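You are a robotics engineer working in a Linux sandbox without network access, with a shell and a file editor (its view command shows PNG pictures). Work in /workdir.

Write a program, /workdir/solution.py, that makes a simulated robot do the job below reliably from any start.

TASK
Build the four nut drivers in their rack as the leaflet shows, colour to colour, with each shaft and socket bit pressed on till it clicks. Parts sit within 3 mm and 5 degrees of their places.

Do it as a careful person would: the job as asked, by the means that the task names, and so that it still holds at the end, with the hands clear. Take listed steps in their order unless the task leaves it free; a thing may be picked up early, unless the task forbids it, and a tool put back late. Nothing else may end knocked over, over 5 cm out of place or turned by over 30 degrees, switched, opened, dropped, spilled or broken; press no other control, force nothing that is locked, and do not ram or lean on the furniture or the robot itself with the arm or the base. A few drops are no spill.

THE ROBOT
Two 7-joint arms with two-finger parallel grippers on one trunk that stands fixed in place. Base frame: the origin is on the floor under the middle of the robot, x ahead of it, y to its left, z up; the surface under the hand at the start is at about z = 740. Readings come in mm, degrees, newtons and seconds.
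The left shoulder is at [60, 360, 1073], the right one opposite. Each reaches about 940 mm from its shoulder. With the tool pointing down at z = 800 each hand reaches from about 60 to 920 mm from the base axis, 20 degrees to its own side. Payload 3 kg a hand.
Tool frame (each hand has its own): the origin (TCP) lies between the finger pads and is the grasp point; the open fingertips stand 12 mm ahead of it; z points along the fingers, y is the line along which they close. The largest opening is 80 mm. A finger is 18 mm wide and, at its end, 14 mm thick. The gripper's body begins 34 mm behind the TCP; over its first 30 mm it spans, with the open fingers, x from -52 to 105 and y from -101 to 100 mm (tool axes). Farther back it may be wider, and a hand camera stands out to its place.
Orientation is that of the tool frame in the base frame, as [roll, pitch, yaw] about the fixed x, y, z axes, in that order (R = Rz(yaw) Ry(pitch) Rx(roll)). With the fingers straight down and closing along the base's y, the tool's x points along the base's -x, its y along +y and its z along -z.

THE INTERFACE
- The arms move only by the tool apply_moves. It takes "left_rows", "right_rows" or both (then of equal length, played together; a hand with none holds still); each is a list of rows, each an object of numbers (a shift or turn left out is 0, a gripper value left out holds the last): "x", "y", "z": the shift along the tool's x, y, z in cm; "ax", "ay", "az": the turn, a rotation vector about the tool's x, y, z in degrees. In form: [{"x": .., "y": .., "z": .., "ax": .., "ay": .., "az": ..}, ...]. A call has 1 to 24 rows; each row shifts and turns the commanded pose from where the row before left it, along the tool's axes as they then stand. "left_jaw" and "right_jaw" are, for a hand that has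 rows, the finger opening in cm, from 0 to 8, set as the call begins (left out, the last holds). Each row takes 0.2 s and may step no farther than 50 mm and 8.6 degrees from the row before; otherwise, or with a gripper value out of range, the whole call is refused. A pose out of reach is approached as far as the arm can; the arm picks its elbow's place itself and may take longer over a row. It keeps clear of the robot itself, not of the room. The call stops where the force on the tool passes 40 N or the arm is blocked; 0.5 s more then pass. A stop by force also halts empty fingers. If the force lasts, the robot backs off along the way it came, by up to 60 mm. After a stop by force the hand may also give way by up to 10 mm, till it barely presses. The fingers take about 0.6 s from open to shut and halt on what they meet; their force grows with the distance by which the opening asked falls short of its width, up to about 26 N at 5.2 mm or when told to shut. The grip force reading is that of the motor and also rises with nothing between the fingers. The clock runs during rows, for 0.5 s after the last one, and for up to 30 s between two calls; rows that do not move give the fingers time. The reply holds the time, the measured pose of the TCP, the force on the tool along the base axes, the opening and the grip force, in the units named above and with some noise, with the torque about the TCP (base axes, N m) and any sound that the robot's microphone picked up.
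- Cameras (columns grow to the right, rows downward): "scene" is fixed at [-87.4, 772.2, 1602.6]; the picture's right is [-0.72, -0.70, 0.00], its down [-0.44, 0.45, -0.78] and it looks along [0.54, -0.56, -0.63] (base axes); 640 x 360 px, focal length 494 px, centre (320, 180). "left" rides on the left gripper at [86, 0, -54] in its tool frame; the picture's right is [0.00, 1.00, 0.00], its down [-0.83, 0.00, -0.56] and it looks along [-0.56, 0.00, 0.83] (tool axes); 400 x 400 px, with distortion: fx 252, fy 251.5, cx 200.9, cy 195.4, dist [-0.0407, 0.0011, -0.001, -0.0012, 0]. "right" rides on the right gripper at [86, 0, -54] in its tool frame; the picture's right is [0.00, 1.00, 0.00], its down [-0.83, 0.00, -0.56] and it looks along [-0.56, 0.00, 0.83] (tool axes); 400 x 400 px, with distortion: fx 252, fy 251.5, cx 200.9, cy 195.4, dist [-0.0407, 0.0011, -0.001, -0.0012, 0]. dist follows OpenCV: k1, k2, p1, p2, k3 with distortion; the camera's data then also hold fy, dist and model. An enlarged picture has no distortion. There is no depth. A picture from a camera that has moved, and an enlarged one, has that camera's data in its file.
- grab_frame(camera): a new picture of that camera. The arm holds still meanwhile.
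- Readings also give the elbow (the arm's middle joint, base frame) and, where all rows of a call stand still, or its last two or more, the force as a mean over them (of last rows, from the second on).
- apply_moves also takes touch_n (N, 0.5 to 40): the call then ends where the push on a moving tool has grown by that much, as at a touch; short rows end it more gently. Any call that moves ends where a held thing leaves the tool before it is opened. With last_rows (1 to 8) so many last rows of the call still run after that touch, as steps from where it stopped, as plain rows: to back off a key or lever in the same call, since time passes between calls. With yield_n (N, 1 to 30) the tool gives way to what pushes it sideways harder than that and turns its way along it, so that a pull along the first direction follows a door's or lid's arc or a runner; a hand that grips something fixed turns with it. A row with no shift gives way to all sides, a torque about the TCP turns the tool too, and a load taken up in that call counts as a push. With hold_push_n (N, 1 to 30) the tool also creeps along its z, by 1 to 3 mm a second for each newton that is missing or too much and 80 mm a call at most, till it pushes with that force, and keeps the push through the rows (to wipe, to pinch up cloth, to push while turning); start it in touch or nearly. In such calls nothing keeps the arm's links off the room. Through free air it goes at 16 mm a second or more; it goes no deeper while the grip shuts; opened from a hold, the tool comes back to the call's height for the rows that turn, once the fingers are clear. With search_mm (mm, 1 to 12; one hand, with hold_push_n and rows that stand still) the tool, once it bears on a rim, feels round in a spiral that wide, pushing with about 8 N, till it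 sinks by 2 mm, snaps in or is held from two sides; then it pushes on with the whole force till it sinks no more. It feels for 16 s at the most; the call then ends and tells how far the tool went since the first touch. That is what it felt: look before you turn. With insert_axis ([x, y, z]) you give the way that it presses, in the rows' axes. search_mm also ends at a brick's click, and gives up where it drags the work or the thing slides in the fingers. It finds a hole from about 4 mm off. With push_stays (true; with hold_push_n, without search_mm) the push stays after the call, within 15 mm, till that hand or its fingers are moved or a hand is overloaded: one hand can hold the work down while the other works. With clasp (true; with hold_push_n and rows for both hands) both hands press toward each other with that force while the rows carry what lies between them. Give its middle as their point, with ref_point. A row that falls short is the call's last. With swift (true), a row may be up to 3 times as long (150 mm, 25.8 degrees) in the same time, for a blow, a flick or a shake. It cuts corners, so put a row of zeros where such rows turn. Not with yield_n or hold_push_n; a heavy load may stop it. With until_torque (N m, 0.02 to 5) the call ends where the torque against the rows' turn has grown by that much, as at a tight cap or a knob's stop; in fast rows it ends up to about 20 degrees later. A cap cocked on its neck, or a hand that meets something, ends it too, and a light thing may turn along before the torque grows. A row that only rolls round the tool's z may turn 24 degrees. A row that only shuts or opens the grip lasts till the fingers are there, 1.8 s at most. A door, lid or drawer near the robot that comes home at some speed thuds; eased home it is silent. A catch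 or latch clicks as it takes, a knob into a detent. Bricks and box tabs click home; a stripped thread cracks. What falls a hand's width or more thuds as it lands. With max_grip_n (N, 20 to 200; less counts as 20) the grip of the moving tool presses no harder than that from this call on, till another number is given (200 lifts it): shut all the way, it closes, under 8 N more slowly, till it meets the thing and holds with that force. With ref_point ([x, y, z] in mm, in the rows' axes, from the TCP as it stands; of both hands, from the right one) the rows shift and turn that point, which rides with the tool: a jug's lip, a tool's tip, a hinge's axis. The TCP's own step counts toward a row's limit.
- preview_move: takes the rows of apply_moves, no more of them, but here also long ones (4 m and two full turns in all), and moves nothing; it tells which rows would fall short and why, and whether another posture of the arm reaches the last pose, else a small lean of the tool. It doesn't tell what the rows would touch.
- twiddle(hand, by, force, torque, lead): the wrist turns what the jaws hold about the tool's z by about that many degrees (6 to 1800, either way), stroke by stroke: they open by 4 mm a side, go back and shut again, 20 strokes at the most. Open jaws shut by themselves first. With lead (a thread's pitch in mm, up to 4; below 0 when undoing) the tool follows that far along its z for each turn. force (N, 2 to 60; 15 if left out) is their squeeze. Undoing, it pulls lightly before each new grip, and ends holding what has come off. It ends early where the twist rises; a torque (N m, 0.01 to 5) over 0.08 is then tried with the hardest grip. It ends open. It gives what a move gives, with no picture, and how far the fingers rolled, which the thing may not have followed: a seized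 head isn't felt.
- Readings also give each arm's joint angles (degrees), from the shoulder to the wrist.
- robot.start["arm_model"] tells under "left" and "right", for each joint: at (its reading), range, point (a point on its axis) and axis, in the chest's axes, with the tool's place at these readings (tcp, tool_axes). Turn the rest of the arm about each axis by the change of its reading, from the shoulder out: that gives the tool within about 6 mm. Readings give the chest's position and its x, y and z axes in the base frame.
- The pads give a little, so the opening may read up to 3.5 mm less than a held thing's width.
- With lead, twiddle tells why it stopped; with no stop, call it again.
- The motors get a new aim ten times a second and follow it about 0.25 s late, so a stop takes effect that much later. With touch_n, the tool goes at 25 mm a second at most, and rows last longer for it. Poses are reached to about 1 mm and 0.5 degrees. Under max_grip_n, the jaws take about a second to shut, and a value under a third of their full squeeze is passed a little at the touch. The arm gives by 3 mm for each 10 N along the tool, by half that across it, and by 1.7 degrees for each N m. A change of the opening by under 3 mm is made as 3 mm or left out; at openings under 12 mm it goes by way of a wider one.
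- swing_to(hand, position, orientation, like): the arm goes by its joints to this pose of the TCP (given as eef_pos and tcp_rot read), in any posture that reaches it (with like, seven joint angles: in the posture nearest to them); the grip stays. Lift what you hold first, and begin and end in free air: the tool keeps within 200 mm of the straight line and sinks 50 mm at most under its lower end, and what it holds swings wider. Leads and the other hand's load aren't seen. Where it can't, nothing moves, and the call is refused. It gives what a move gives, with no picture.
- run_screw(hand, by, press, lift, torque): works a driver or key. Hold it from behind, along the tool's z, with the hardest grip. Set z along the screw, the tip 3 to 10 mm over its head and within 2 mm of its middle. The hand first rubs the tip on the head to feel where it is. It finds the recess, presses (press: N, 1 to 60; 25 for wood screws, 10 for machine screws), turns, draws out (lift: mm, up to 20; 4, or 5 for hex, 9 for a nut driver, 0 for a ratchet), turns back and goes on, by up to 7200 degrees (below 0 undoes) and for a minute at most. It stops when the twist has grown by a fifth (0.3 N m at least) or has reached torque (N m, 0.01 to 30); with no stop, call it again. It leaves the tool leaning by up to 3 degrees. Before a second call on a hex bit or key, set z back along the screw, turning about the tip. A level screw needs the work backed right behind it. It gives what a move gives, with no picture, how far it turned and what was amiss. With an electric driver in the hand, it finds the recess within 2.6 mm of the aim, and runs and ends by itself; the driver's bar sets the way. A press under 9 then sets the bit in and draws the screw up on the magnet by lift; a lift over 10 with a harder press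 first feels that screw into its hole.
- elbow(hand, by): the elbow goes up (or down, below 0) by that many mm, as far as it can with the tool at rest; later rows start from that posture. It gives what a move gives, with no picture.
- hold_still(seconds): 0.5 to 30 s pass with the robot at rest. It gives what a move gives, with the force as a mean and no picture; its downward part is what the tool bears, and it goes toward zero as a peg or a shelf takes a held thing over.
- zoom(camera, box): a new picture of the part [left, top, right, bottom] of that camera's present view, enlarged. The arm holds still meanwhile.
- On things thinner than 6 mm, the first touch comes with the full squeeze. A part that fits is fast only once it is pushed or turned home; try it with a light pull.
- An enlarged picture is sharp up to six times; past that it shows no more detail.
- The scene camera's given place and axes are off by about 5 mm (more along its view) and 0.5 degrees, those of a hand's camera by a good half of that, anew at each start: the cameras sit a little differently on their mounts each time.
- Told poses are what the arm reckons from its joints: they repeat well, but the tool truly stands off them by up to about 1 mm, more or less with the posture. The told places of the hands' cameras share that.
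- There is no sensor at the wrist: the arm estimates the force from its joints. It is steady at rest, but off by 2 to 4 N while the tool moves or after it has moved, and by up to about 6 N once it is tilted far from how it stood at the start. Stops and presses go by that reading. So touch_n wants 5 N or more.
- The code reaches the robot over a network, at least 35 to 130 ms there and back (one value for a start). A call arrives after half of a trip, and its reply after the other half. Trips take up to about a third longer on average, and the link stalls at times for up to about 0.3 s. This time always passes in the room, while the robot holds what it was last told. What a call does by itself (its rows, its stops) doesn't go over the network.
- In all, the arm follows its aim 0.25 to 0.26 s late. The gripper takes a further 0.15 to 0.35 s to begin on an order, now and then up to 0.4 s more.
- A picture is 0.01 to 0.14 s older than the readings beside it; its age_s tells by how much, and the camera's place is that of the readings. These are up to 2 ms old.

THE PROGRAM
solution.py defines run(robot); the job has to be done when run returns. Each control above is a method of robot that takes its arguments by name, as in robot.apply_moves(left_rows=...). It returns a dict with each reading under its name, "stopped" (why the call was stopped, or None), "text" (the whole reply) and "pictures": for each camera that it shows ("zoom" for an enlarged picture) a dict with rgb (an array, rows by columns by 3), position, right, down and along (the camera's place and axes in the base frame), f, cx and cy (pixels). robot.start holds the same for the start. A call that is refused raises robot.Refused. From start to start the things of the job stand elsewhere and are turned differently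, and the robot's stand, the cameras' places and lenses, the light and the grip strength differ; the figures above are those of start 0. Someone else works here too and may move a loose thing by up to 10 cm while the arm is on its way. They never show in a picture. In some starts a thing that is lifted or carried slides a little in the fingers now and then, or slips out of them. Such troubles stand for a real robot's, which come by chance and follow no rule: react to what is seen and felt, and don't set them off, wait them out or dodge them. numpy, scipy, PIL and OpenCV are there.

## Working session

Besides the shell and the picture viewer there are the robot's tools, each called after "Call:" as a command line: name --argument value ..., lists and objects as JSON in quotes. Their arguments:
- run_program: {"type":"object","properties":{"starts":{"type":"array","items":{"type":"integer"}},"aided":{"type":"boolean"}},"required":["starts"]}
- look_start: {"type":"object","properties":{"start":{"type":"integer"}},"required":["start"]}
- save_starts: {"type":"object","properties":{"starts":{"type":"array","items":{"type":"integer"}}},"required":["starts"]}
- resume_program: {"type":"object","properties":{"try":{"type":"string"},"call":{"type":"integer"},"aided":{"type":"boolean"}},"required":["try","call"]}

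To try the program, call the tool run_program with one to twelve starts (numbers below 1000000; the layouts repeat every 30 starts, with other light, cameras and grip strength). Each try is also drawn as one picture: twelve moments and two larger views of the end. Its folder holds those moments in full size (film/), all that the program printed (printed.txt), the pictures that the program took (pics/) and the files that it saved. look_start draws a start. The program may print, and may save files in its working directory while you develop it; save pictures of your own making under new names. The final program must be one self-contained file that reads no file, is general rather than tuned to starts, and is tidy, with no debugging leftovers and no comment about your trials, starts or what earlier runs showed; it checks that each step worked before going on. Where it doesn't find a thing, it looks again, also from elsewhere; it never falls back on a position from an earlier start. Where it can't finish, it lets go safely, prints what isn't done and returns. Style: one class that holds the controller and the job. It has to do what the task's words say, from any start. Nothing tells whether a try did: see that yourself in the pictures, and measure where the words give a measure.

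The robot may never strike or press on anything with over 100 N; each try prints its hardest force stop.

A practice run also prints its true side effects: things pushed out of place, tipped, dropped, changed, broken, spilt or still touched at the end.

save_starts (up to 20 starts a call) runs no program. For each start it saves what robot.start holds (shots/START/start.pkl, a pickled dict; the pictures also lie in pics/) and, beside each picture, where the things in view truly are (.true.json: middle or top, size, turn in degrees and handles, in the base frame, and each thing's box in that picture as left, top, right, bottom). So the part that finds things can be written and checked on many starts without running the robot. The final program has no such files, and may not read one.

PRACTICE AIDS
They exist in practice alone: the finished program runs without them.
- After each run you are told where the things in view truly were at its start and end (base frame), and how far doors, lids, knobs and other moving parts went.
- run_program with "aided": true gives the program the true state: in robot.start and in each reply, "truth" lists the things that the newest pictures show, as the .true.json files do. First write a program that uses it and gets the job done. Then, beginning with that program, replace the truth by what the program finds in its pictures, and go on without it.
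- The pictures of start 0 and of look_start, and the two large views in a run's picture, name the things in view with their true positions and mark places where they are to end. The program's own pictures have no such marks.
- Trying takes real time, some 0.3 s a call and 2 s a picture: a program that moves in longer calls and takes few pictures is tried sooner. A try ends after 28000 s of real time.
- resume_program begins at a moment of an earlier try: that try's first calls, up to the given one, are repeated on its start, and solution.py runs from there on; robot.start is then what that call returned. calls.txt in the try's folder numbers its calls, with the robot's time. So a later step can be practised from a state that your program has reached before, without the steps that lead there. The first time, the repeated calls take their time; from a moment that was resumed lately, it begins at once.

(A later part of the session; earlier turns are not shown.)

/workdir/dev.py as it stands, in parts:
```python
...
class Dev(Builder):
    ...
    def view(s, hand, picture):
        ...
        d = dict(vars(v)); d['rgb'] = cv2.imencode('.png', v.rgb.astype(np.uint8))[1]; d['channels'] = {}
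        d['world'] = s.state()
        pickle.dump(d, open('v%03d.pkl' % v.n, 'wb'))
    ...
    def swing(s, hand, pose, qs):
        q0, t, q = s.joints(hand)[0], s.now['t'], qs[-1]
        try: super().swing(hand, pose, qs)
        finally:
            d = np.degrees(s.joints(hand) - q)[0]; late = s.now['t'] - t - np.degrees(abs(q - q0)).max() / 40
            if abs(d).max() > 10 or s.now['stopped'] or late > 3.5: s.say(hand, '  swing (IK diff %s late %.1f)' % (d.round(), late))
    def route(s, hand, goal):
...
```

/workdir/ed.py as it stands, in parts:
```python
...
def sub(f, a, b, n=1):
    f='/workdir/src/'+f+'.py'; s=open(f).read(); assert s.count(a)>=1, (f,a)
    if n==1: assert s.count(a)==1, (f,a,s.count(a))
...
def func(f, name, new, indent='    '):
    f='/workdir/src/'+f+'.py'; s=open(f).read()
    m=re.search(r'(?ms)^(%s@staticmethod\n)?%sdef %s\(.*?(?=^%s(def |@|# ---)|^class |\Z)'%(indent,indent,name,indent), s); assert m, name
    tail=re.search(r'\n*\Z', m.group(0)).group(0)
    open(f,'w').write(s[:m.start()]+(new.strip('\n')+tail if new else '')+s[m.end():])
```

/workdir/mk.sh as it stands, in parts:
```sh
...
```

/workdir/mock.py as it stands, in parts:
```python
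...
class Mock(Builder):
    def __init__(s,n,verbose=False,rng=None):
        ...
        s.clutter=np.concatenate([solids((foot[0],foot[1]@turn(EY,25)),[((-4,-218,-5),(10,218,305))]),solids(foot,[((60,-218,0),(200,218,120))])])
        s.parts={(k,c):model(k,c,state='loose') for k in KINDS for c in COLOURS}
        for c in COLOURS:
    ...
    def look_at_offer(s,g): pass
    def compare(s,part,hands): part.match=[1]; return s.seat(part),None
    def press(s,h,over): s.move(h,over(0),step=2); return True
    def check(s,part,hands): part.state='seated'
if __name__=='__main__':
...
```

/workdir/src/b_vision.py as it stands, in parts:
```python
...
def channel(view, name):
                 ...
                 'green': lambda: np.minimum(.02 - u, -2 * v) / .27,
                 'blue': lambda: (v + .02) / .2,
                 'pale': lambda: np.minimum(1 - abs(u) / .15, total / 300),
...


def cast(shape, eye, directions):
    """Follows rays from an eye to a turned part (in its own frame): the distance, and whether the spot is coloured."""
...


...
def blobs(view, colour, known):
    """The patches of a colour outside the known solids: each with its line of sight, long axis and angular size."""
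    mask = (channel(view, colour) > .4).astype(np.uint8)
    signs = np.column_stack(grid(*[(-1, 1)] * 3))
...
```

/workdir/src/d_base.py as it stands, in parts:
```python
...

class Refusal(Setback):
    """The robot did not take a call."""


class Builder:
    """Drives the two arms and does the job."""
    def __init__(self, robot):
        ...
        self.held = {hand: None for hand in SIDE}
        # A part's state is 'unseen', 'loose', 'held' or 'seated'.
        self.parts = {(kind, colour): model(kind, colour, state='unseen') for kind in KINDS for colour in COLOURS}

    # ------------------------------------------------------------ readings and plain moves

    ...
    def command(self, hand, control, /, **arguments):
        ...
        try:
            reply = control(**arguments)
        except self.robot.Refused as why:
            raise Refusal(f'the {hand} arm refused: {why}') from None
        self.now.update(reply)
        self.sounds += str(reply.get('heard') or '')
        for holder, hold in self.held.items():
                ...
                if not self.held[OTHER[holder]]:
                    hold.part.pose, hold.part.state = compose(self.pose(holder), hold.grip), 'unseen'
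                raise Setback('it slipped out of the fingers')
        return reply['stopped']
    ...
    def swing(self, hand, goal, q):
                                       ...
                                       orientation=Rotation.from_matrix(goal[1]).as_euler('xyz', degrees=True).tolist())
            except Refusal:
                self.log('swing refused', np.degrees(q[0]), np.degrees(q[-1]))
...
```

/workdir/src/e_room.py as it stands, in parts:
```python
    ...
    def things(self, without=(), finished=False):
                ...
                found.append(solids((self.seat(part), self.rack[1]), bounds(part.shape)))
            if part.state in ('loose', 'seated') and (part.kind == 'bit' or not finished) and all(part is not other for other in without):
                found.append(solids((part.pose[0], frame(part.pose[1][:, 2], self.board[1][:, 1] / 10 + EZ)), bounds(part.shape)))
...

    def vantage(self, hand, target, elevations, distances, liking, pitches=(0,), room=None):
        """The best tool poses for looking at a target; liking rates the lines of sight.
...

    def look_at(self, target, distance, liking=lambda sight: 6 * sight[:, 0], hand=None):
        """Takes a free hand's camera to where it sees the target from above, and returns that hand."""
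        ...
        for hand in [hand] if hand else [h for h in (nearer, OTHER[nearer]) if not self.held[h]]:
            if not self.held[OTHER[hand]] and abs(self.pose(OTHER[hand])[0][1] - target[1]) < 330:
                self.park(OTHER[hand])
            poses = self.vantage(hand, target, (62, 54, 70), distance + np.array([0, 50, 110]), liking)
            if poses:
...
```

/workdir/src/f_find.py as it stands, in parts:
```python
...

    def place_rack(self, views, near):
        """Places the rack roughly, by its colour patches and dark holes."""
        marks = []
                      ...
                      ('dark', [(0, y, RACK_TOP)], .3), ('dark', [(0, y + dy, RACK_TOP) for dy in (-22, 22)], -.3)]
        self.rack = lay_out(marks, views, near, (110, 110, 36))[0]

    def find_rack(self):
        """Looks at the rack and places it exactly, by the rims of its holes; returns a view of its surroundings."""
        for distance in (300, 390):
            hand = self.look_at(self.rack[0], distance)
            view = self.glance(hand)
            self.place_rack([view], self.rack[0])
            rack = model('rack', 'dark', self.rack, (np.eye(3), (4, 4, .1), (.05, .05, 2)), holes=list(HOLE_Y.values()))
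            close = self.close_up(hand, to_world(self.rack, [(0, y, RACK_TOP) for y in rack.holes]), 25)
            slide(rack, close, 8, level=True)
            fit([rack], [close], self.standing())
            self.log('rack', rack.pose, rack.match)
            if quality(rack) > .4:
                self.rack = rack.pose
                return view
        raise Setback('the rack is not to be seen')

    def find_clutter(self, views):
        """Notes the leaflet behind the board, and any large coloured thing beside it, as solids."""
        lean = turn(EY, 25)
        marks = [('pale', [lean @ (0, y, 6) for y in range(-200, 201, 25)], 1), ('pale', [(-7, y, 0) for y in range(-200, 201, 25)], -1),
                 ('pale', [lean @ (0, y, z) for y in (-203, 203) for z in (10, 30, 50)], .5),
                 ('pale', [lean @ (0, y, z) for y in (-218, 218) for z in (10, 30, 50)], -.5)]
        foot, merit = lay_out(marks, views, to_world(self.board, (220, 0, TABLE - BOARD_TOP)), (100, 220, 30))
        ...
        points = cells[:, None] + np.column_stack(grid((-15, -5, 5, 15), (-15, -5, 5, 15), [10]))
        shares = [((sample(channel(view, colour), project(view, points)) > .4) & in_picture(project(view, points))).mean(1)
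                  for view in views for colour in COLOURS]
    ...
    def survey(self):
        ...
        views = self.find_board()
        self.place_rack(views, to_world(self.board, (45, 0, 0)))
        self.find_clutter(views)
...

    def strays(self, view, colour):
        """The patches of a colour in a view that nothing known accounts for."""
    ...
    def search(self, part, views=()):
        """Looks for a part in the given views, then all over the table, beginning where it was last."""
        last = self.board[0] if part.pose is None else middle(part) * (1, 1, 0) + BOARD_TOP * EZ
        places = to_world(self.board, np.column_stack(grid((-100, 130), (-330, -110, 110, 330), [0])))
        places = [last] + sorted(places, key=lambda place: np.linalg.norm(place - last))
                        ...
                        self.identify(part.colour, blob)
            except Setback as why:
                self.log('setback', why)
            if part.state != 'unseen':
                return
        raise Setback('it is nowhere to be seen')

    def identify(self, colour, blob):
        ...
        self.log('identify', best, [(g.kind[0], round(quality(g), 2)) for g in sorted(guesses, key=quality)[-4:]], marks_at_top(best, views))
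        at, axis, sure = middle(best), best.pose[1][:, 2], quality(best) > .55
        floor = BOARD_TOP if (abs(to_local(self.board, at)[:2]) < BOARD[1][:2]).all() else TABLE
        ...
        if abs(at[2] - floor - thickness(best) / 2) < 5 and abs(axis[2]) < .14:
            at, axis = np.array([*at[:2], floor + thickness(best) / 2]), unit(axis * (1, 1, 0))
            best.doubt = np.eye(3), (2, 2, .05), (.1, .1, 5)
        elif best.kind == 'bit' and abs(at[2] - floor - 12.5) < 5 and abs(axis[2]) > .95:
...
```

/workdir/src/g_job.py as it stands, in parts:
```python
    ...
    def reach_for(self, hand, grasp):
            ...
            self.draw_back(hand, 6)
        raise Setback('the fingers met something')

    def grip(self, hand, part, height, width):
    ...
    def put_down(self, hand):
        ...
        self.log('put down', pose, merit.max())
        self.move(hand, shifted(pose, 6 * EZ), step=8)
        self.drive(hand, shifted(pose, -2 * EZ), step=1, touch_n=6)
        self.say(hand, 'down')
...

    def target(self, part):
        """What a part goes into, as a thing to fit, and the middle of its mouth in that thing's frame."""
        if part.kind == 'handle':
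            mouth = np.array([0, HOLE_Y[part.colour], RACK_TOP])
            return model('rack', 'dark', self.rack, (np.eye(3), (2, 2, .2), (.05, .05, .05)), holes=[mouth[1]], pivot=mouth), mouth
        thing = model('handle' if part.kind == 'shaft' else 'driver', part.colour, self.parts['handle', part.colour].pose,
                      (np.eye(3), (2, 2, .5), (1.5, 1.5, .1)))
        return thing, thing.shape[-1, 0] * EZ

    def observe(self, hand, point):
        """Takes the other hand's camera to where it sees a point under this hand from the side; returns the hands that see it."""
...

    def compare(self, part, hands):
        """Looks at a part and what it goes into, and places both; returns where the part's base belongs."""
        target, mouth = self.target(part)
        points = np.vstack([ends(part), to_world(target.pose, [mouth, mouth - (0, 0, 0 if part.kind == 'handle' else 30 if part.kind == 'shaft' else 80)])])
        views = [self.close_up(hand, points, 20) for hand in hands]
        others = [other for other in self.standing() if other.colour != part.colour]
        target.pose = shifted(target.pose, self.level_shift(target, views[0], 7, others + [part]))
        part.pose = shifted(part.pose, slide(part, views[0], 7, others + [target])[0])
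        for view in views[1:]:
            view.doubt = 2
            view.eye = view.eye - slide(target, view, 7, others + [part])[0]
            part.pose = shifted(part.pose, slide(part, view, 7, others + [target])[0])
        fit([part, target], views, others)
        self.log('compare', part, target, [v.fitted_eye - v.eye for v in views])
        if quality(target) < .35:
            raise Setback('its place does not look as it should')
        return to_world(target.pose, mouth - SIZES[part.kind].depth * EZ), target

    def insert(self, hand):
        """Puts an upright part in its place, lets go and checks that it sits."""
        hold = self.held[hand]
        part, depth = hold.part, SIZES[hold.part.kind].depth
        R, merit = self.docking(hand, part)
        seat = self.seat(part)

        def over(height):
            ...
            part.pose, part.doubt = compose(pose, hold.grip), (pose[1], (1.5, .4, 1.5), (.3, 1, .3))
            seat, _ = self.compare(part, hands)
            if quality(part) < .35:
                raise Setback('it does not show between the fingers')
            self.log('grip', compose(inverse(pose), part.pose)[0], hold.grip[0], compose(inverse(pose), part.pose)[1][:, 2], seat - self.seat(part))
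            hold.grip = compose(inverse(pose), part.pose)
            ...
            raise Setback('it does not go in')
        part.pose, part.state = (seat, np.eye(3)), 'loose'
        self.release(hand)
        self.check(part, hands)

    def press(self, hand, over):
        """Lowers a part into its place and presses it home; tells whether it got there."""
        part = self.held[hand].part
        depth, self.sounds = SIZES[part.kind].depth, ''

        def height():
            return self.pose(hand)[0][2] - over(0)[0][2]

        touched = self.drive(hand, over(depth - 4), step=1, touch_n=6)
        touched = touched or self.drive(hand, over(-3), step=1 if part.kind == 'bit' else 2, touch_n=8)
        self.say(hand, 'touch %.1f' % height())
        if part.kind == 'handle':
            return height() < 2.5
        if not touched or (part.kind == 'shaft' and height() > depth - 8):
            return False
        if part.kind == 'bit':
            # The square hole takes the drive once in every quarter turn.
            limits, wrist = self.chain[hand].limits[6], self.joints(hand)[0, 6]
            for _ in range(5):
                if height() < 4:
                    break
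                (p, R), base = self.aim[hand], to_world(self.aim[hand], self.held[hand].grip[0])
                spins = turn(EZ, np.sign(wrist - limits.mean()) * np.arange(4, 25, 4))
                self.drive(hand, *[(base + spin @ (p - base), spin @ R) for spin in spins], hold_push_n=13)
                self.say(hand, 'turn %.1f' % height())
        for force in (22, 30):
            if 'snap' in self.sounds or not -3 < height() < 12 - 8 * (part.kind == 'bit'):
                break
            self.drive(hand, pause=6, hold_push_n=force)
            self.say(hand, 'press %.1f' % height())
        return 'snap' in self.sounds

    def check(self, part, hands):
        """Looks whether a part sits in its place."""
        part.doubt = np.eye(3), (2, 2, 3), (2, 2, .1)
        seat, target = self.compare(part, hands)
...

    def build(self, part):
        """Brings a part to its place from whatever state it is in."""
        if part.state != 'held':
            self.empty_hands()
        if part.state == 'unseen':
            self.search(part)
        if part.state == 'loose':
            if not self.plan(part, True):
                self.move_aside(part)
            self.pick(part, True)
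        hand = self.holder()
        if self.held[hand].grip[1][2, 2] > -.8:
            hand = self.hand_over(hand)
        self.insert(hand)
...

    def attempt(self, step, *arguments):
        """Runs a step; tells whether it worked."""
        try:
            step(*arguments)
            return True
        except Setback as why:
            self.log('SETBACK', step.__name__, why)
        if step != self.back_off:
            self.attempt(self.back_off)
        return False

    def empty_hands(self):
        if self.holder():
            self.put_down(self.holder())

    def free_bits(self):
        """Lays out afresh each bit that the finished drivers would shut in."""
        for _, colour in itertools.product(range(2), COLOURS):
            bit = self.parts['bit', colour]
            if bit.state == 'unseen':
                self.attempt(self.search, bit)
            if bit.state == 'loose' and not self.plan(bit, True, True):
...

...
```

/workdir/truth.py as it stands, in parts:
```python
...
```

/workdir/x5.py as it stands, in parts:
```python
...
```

```bash
cd /workdir; python - <<'E'
import sys; sys.path.insert(0,'/workdir')
from ed import *
sub('d_base','''class Refusal(Setback):
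    """The robot did not take a call."""


''','')
sub('d_base','''        try:
            reply = control(**arguments)
        except self.robot.Refused as why:
            raise Refusal(f'the {hand} arm refused: {why}') from None
''','''        reply = control(**arguments)
''')
sub('d_base','except Refusal:','except self.robot.Refused:')
sub('d_base',"""        # A part's state is 'unseen', 'loose', 'held' or 'seated'.
        self.parts = {(kind, colour): model(kind, colour, state='unseen') for kind in KINDS for colour in COLOURS}
""","""        # A part's state is 'unseen', 'loose', 'held' or 'seated'.
        self.parts = {(kind, colour): model(kind, colour, state='unseen', clicked=False, searches=0, trouble='')
                      for kind in KINDS for colour in COLOURS}
""")
# ---- finding
func('f_find','find_rack','''
    def find_rack(self):
        """Looks at the rack and places it, by the rims of its empty holes if any; returns a view of its surroundings."""
        holes = [y for colour, y in HOLE_Y.items() if self.parts['handle', colour].state != 'seated']
        for distance in (300, 390):
            hand = self.look_at(self.rack[0], distance)
            view = self.glance(hand)
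            pose, merit = self.place_rack([view], self.rack[0])
            rack = model('rack', 'dark', pose, (np.eye(3), (4, 4, .1), (.05, .05, 2)), holes=holes)
            if holes:
                close = self.close_up(hand, to_world(pose, [(0, y, RACK_TOP) for y in holes]), 25)
                slide(rack, close, 8, level=True)
                fit([rack], [close], self.standing())
            self.log('rack', rack.pose, rack.match, merit)
            if quality(rack) > .4 or merit > 2.5:
                self.rack = rack.pose
                for part in self.parts.values():
                    if part.state == 'seated':
                        self.mark_seated(part)
                return view
        raise Setback('the rack is not to be seen')
''')
sub('f_find','''    def place_rack(self, views, near):
        """Places the rack roughly, by its colour patches and dark holes."""''','''    @staticmethod
    def place_rack(views, near):
        """The rack's rough pose, by its colour patches and dark holes, and how well it shows there."""''')
sub('f_find',"self.rack = lay_out(marks, views, near, (110, 110, 36))[0]","return lay_out(marks, views, near, (110, 110, 36))")
sub('f_find',"        self.place_rack(views, to_world(self.board, (45, 0, 0)))","        self.rack = self.place_rack(views, to_world(self.board, (45, 0, 0)))[0]")
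sub('f_find','''    def strays(self''','''    def mark_seated(self, part):
        part.pose, part.state = (self.seat(part), self.rack[1]), 'seated'

    def sits(self, part, hands):
        """Whether a part shows in its place to one of the hands' cameras."""
        others = [other for other in self.standing() if other is not part]
        for hand in hands:
            guess = model(part.kind, part.colour, (self.seat(part), self.rack[1]), (np.eye(3), (2, 2, 2), (2, 2, .1)))
            view = self.close_up(hand, ends(guess), 20)
            slide(guess, view, 6, others)
            fit([guess], [view], others)
            self.log('sits', guess, guess.pose[0] - self.seat(part))
            if quality(guess) > .3:
                return True
        return False

    def inspect(self, parts):
        """Looks at the rack from its front, and if need be from aslant; returns those of the parts that are not in their places."""
        target = to_world(self.rack, (0, np.mean([HOLE_Y[part.colour] for part in parts]), 110))
        for heading in (0, 40):
            if parts:
                along = turn(EZ, heading) @ self.rack[1][:, 0]
                hand = self.look_at(target, 300, lambda sight: 20 * sight @ along, elevations=(35, 45, 55))
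                parts = [part for part in parts if not self.sits(part, [hand])]
        return parts

    def strays(self''')
sub('f_find','''        last = self.board[0] if part.pose is None else middle(part) * (1, 1, 0) + BOARD_TOP * EZ
''','''        part.searches += 1
        last = self.board[0] if part.pose is None else middle(part) * (1, 1, 0) + BOARD_TOP * EZ
        if part.pose is not None and np.linalg.norm((last - self.seat(part))[:2]) < 25 and not self.inspect([part]):
            self.mark_seated(part)
            part.state = 'seated' if part.clicked or part.kind == 'handle' else 'loose'
            return
''')
sub('f_find','''            except Setback as why:
                self.log('setback', why)
            if part.state != 'unseen':
                return
''','''            except Setback as why:
                self.log('setback', why)
            if part.state != 'unseen':
                part.searches = 0
                return
''')
sub('f_find',"at, axis, sure = middle(best), best.pose[1][:, 2], quality(best) > .55","at, axis, sure = middle(best), best.pose[1][:, 2], quality(best) > .65")
sub('f_find',"""            at, axis = np.array([*at[:2], floor + thickness(best) / 2]), unit(axis * (1, 1, 0))
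""","""            at, axis, sure = np.array([*at[:2], floor + thickness(best) / 2]), unit(axis * (1, 1, 0)), quality(best) > .5
""")
sub('e_room',"def look_at(self, target, distance, liking=lambda sight: 6 * sight[:, 0], hand=None):","def look_at(self, target, distance, liking=lambda sight: 6 * sight[:, 0], hand=None, elevations=(62, 54, 70)):")
sub('e_room',"""            if not self.held[OTHER[hand]] and abs(self.pose(OTHER[hand])[0][1] - target[1]) < 330:""","""            if abs(self.pose(OTHER[hand])[0][1] - target[1]) < 330:""")
sub('e_room',"target, (62, 54, 70), distance","target, elevations, distance")
sub('e_room',"""            if part.state in ('loose', 'seated') and (part.kind""","""            if part.state != 'held' and part.pose is not None and (part.kind""")
sub('d_base',"""                    hold.part.pose, hold.part.state = compose(self.pose(holder), hold.grip), 'unseen'
""","""                    hold.part.pose, hold.part.state = posed(hold.part, self.pose(holder)[0] * (1, 1, 0) + TABLE * EZ, EX), 'unseen'
""")
# ---- job
sub('g_job',"""        raise Setback('the fingers met something')
""","""        self.mistrust(grasp[0])
        raise Setback('the fingers met something')

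    def mistrust(self, point):
        \"\"\"Has the parts that lie round a point looked for afresh.\"\"\"
        for part in self.standing():
            if abs(part.pose[1][2, 2]) < .5 and np.linalg.norm(middle(part) - point) < 110:
                part.state = 'unseen'
""")
sub('g_job',"""        self.move(hand, shifted(pose, 6 * EZ), step=8)
""","""        if self.drive(hand, shifted(pose, 5 * EZ), step=4, touch_n=10):
            self.mistrust(pose[0])
            raise Setback('something lies in the way')
""")
func('g_job','target','''
    def target(self, part):
        """What a part goes into, as a thing to fit, and the middle of its mouth in that thing's frame."""
        if part.kind == 'handle':
            mouth = np.array([0, HOLE_Y[part.colour], RACK_TOP])
            return model('rack', 'dark', self.rack, (np.eye(3), (2, 2, .2), (.05, .05, .05)), holes=[mouth[1]], pivot=mouth), mouth
        thing = model('handle' if part.kind == 'shaft' else 'driver', part.colour, self.parts['handle', part.colour].pose,
                      (np.eye(3), (2, 2, .5), (1.5, 1.5, .1)))
        return thing, thing.shape[-1, 0] * EZ
''')
func('g_job','compare','''
    def compare(self, part, hands):
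        """Looks at a held part and what it goes into, and places both; returns where the part's base belongs."""
        target, mouth = self.target(part)
        below = {'handle': 0, 'shaft': 30, 'bit': 80}[part.kind]
        points = np.vstack([ends(part), to_world(target.pose, [mouth, mouth - below * EZ])])
        views = [self.close_up(hand, points, 20) for hand in hands]
        others = [other for other in self.standing() if other.colour != part.colour]
        slide(target, views[0], 7, others + [part], level=True)
        slide(part, views[0], 7, others + [target])
        for view in views[1:]:
            shift = slide(target, view, 7, others + [part])
            target.pose, view.eye, view.doubt = shifted(target.pose, -shift), view.eye - shift, 2
            slide(part, view, 7, others + [target])
        fit([part, target], views, others)
        self.log('compare', part, target, [v.fitted_eye - v.eye for v in views])
        if quality(target) < .35:
            self.review()
            raise Setback('its place does not look as it should')
        if quality(part) < .3:
            raise Setback('it does not show between the fingers')
        return to_world(target.pose, mouth - SIZES[part.kind].depth * EZ)
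''')
sub('g_job',"""            seat, _ = self.compare(part, hands)
            if quality(part) < .35:
                raise Setback('it does not show between the fingers')
""","""            seat = self.compare(part, hands)
""")
sub('g_job',"""        part.pose, part.state = (seat, np.eye(3)), 'loose'
        self.release(hand)
        self.check(part, hands)
""","""        self.mark_seated(part)
        self.release(hand)
        if not self.sits(part, hands[::-1]):
            part.state = 'unseen'
            raise Setback('it does not sit')
""")
sub('g_job',"        R, merit = self.docking(hand, part)\n        seat = self.seat(part)\n","        R, seat = self.docking(hand, part)[0], self.seat(part)\n")
func('g_job','press','''
    def press(self, hand, over):
        """Lowers a part into its place and presses it home; tells whether it got there."""
        part = self.held[hand].part
        depth, self.sounds = SIZES[part.kind].depth, ''

        def height():
            return self.pose(hand)[0][2] - over(0)[0][2]

        if not self.drive(hand, over(depth - 4), step=1, touch_n=6):
            self.drive(hand, over(-5), step=1 if part.kind == 'bit' else 2, touch_n=8)
        self.say(hand, 'touch %.1f' % height())
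        if part.kind == 'handle':
            return height() < 3
        if 'snap' not in self.sounds and not -2.5 < height() < min(depth + 3, 22):
            return False
        if part.kind == 'bit':
            # The square hole takes the drive once in every quarter turn.
            limits, wrist = self.chain[hand].limits[6], self.joints(hand)[0, 6]
            spins = turn(EZ, np.sign(wrist - limits.mean()) * np.arange(4, 25, 4))
            for _ in range(5):
                if height() < 4:
                    break
                (p, R), base = self.aim[hand], to_world(self.aim[hand], self.held[hand].grip[0])
                self.drive(hand, *[(base + spin @ (p - base), spin @ R) for spin in spins], hold_push_n=13)
                self.say(hand, 'turn %.1f' % height())
        for force in (22, 30):
            if 'snap' not in self.sounds and -3 < height() < depth * .6:
                self.drive(hand, pause=6, hold_push_n=force)
                self.say(hand, 'press %.1f' % height())
        part.clicked = 'snap' in self.sounds
        self.drive(hand, self.pose(hand))
        self.say(hand, 'eased %.1f' % height())
        return part.clicked
''')
func('g_job','check','')
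func('g_job','build','''
    def build(self, part):
        """Brings a part to its place from whatever state it is in."""
        if part.state != 'held':
            self.empty_hands()
        if part.state == 'loose':
            if not self.plan(part, True):
                self.move_aside(part)
            self.pick(part, True)
        if part.state == 'held':
            hand = self.holder()
            self.insert(hand if self.held[hand].grip[1][2, 2] < -.8 else self.hand_over(hand))
''')
func('g_job','attempt','''
    def attempt(self, step, *arguments):
        """Runs a step; tells whether it worked."""
        try:
            step(*arguments)
            return True
        except (Setback, self.robot.Refused) as why:
            self.log('SETBACK', step.__name__, why)
        if step != self.back_off:
            self.attempt(self.back_off)
        return False

    def find_lost(self):
        for part in self.parts.values():
            if part.state == 'unseen' and part.searches < 2:
                self.attempt(self.search, part)

    def review(self):
        """Looks afresh where the rack stands, and whether all that was put in still sits."""
        self.find_rack()
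        for part in self.inspect([part for part in self.parts.values() if part.state == 'seated']):
            part.state = 'unseen'
''')
func('g_job','free_bits','''
    def free_bits(self):
        """Lays out afresh each bit that the finished drivers would shut in."""
        for _, colour in itertools.product(range(2), COLOURS):
            self.find_lost()
            bit = self.parts['bit', colour]
            if bit.state == 'loose' and not self.plan(bit, True, True):
                now, later = (self.plan(bit, False, finished) for finished in (False, True))
                if now and (not later or now.merit > later.merit + 3):
                    self.attempt(self.move_aside, bit)
''')
func('g_job','work','''
    def assemble(self):
        """Puts in all the handles, then all the shafts, then all the bits, as far as they are not in yet."""
        for level, kind in enumerate(KINDS):
            if kind != 'bit':
                self.free_bits()
            for _, colour, _ in itertools.product(range(2), COLOURS, range(3)):
                self.find_lost()
                part, below = self.parts[kind, colour], [self.parts[lower, colour] for lower in KINDS[:level]]
                if part.state in ('loose', 'held') and all(lower.state == 'seated' for lower in below):
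                    self.attempt(self.build, part)
        self.attempt(self.empty_hands)

    def work(self):
        if any(self.attempt(self.survey) for _ in range(3)):
            for _ in range(2):
                self.assemble()
                self.attempt(self.review)
                if all(part.state == 'seated' for part in self.parts.values()):
                    break
        for hand in SIDE:
            self.attempt(self.park, hand)
''')
sub('f_find',"""        target = to_world(self.rack, (0, np.mean([HOLE_Y[part.colour] for part in parts]), 110))
        for heading in (0, 40):
            if parts:
""","""        for heading in (0, 40):
            if parts:
                target = to_world(self.rack, (0, np.mean([HOLE_Y[part.colour] for part in parts]), 110))
""")
s=open('/workdir/dev.py').read()
s=s.replace("d['world'] = s.state()","d['world'] = s.state(); d['truth'] = s.robot.truth")
s=s.replace("""        q0, t, q = s.joints(hand)[0], s.now['t'], qs[-1]
""","""        q0, t, q, n0 = s.joints(hand)[0], s.now['t'], qs[-1], s.robot.n
""").replace("if abs(d).max() > 10 or s.now['stopped'] or late > 3.5:","if s.robot.n == n0 + 1 and (abs(d).max() > 10 or s.now['stopped']):")
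open('/workdir/dev.py','w').write(s)
s=open('/workdir/mock.py').read()
s=s.replace("model(k,c,state='loose')","model(k,c,state='loose',searches=0)").replace("def compare(s,part,hands): part.match=[1]; return s.seat(part),None","def compare(s,part,hands): return s.seat(part)").replace("def check(s,part,hands): part.state='seated'","def sits(s,part,hands): return True\n    def find_rack(s): pass\n    def glance(s,h): pass\n    robot=SimpleNamespace(Refused=KeyError)")
open('/workdir/mock.py','w').write(s)
E
export OMP_NUM_THREADS=1; python mock.py 3 | cut -c1-200 | tail -12; cat > /tmp/t.py <<'E'
import sys; sys.argv[0]='vt.py'
exec(open('/workdir/vt.py').read().split("if __name__=='__main__'")[0])
for n,c in ((28,'red'),(39,'blue'),(26,'green'),(38,'blue'),(24,'yellow')):
    v=V('23.3',n); b=offline(v.world); p=b.parts['handle',c]
    t=time.time(); b.refit(p,v,12); print(time.time()-t)
for r,n,c in (('23.7',31,'green'),('23.0',29,'green'),('23.0',42,'blue')):
    v=V(r,n); b=offline(v.world); p=b.parts['handle',c]
    b.refit(p,v,12)
E
python /tmp/t.py
```

```text
t459 grip [ 0.  0. 25.] [ 0.  0. 25.] [-0. -0. -1.] [0. 0. 0.]
t464 plan <red bit loose [344.39  -6.44 746.1 ] ax [-0.93 -0.37  0.  ] m []> right True -1.36 ([353.38  -2.8  753.6 ] [180.   0.  22.]) 24.20 1.30 [1.3 0.  7.5]
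t477 meeting [([ 420. -190.  899.] [-180.   88.  -90.])] -3.52
t507 observer ([ 453.27 -134.08 1017.58] [-180.   36. -120.]) 0
t508 grip [ 0.  0. 25.] [ 0.  0. 25.] [-0. -0. -1.] [0. 0. 0.]
t514 plan <blue bit loose [ 363.41 -136.44  749.1 ] ax [-0.28  0.96  0.  ] m []> left False -11.00 ([ 363.  -135.   753.6] [-180.    0.    1.]) 40.86 12.50 [ 3.24 12.07  4.5 ]
t533 put down ([400.  -80.  762.6] [180.   0. -60.]) 10.45
t540 plan <blue bit loose [398.7  -80.75 758.1 ] ax [0.87 0.5  0.  ] m []> right True 0.76 ([390.3 -85.6 762.6] [-180.    0. -150.]) 30.20 1.30 [1.3 0.  4.5]
t556 meeting [([ 420. -190.  899.] [-180.   88.  -90.])] -3.52
t588 observer ([ 497.83 -344.37 1017.58] [ 180.   36. -105.]) 0
t589 grip [ 0.  0. 25.] [ 0.  0. 25.] [-0. -0. -1.] [0. 0. 0.]
3 t 605 cpu 30 [] ['relay bb -11']
refit <red handle loose [ 530.26 -345.28  761.45] ax [ 1.   -0.   -0.01] m [0.86]> ([ 481.92 -346.06  761.07] [  -0.1  -89.  -179.7])
0.06846117973327637
refit <blue handle loose [ 448.74 -318.1   761.71] ax [ 0.87  0.49 -0.02] m [0.84]> ([ 406.46 -342.49  762.  ] [-90.   45.  -60.3])
0.05295228958129883
refit <green handle loose [ 530.39 -280.74  761.49] ax [ 1.   -0.   -0.01] m [0.88]> ([ 481.68 -281.34  761.13] [  0. -89. 180.])
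0.05882000923156738
refit <blue handle loose [528.18 205.12 761.81] ax [1.   0.   0.02] m [0.67]> ([484.52 206.27 761.05] [  0.  -88.9 180. ])
0.0521242618560791
refit <yellow handle loose [530.28 140.11 761.55] ax [ 1. -0. -0.] m [0.89]> ([484.35 141.4  761.25] [  -0.1  -89.2 -179.6])
0.05895185470581055
refit <green handle loose [ 522.13 -179.34  761.83] ax [ 1.   -0.01  0.02] m [0.38]> ([ 486.23 -182.77  760.93] [  0.4 -88.8 179.9])
refit <green handle loose [ 550.13 -159.77  761.64] ax [-0.01  1.   -0.02] m [0.81]> ([ 550.04 -205.63  762.  ] [-90.   45.    0.1])
refit <blue handle loose [627.34 305.22 761.85] ax [1.   0.   0.01] m [0.49]> ([584.75 303.87 761.11] [  0.3 -89.  179.6])
```

```bash
cd /workdir; export OMP_NUM_THREADS=1; cat > /tmp/t.py <<'E'
import sys; sys.argv[0]='vt.py'
exec(open('/workdir/vt.py').read().split("if __name__=='__main__'")[0])
def uv(v):
    r,g,b=cv2.split(cv2.GaussianBlur(v.rgb,(0,0),.7)); t=r+g+b+15; return (r-g)/t,(b-g)/t
F={'old':lambda u,v:(v+.02)/.2,'A':lambda u,v:(v-.35*u+.12)/.3,'B':lambda u,v:(v-.35*u+.17)/.33, 'C':lambda u,v:(v-.35*u+.07)/.25}
ims=[]
for r,n in (('23.3',38),('23.3',39),('23.0',42),('23.0',46),('23.0',49),('23.0',51),('23.0',47)):
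    for k,f in F.items():
        v=V(r,n); b=offline(v.world); p=b.parts['handle','blue']; v.channels['blue']=np.clip(f(*uv(v)),0,1); b.log=lambda *a:0
        if n<47: b.refit(p,v,12)
        else:
            p.doubt=np.eye(3),(2,2,2),(1,1,1); slide(p,v,7); fit([p],[v])
        print(r,n,k,middle(p),p.match)
        if n in (42,49,51,47):
            I=cv2.cvtColor((v.channels['blue']*255).astype(np.uint8),cv2.COLOR_GRAY2BGR); ims.append(cv2.resize(I,(300,300)))
tile(ims,4)
E
python /tmp/t.py
```

```text
23.3 38 old [528.18 205.12 761.81] [0.6670692328047269]
23.3 38 A [530.46 205.13 761.52] [0.9227608643423121]
23.3 38 B [530.3  205.21 761.57] [0.9288134909765082]
23.3 38 C [530.26 205.18 761.51] [0.8630298076617536]
23.3 39 old [ 448.74 -318.1   761.71] [0.8351548248418276]
23.3 39 A [ 448.55 -318.21  761.8 ] [0.9053726073287146]
23.3 39 B [ 448.54 -318.21  761.8 ] [0.9043945585498773]
23.3 39 C [ 448.76 -318.07  761.69] [0.8782161870443498]
23.0 42 old [630.74 303.8  761.91] [0.49474067392942733]
23.0 42 A [630.32 305.25 761.41] [0.8824833765415692]
23.0 42 B [630.28 305.26 761.45] [0.9151471204314033]
23.0 42 C [627.58 305.29 761.82] [0.6308670177930121]
23.0 46 old [627.88 305.12 761.93] [0.5046230183694266]
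23.0 46 A [630.2  305.12 761.59] [0.882485042502979]
23.0 46 B [630.03 305.14 761.64] [0.9162012551183519]
23.0 46 C [628.05 305.14 761.92] [0.6185742745707515]
23.0 49 old [644.69 -67.08 851.1 ] [0.33806075044176004]
23.0 49 A [644.92 -67.06 850.82] [0.77650448305109]
23.0 49 B [644.73 -67.2  851.1 ] [0.7781195153466129]
23.0 49 C [645.22 -66.73 850.31] [0.6446291385664664]
23.0 51 old [646.26 -64.63 805.78] [0.5715476000350026]
23.0 51 A [645.69 -65.18 806.66] [0.7991251724367711]
23.0 51 B [645.52 -65.28 806.85] [0.8214291620903269]
23.0 51 C [646.1  -64.82 806.07] [0.6828408006957677]
23.0 47 old [572.23  26.55 930.59] [0.48918649998636804]
23.0 47 A [572.1   25.97 933.18] [0.7834575280026557]
23.0 47 B [572.14  26.8  930.12] [0.5818705411833333]
23.0 47 C [572.1   25.66 933.54] [0.7983975825615984]
```

View /tmp/m.png

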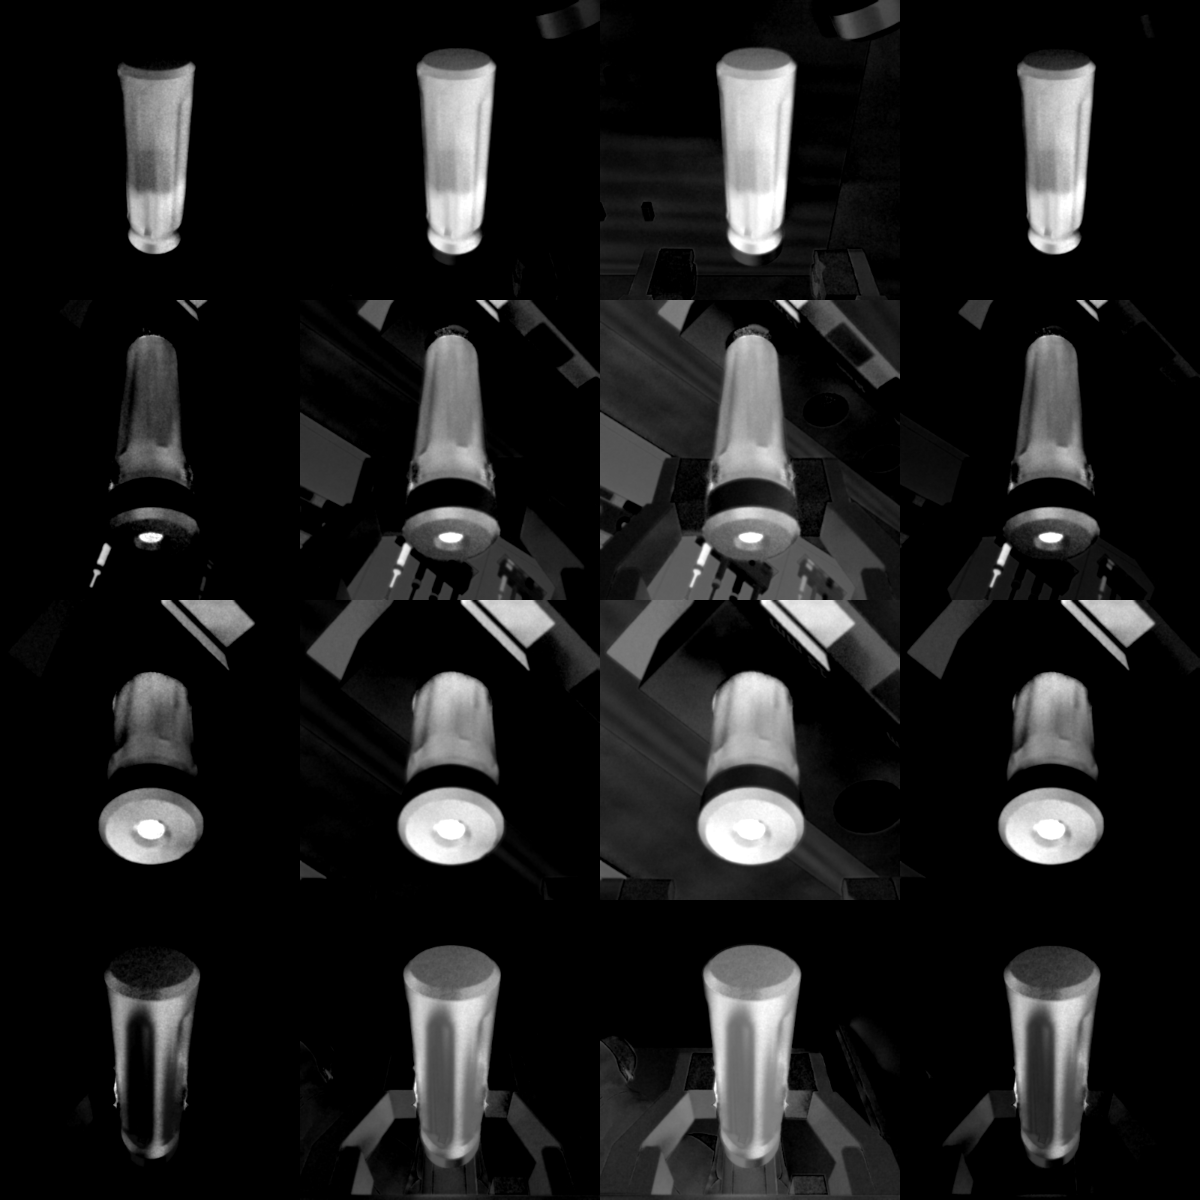

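```bash
cd /workdir; python - <<'E'
from ed import *
sub('b_vision',"(v + .02) / .2,","(v - .35 * u + .12) / .3,")
sub('b_vision','''def cast(shape''','''def tinted(view, colour):
    """Which pixels have a colour. Grey things lie halfway between the wood and blue."""
    return (channel(view, colour) > (.65 if colour == 'blue' else .4)).astype(np.uint8)


def cast(shape''')
sub('b_vision',"mask = (channel(view, colour) > .4).astype(np.uint8)","mask = tinted(view, colour)")
sub('f_find',"((sample(channel(view, colour), project(view, points)) > .4) & in_picture(project(view, points))).mean(1)","(sample(tinted(view, colour), project(view, points)) * in_picture(project(view, points))).mean(1)")
E
./mk.sh x5.py; python -c "import solution"; rm -f log.txt
```

```text
(no output)
```

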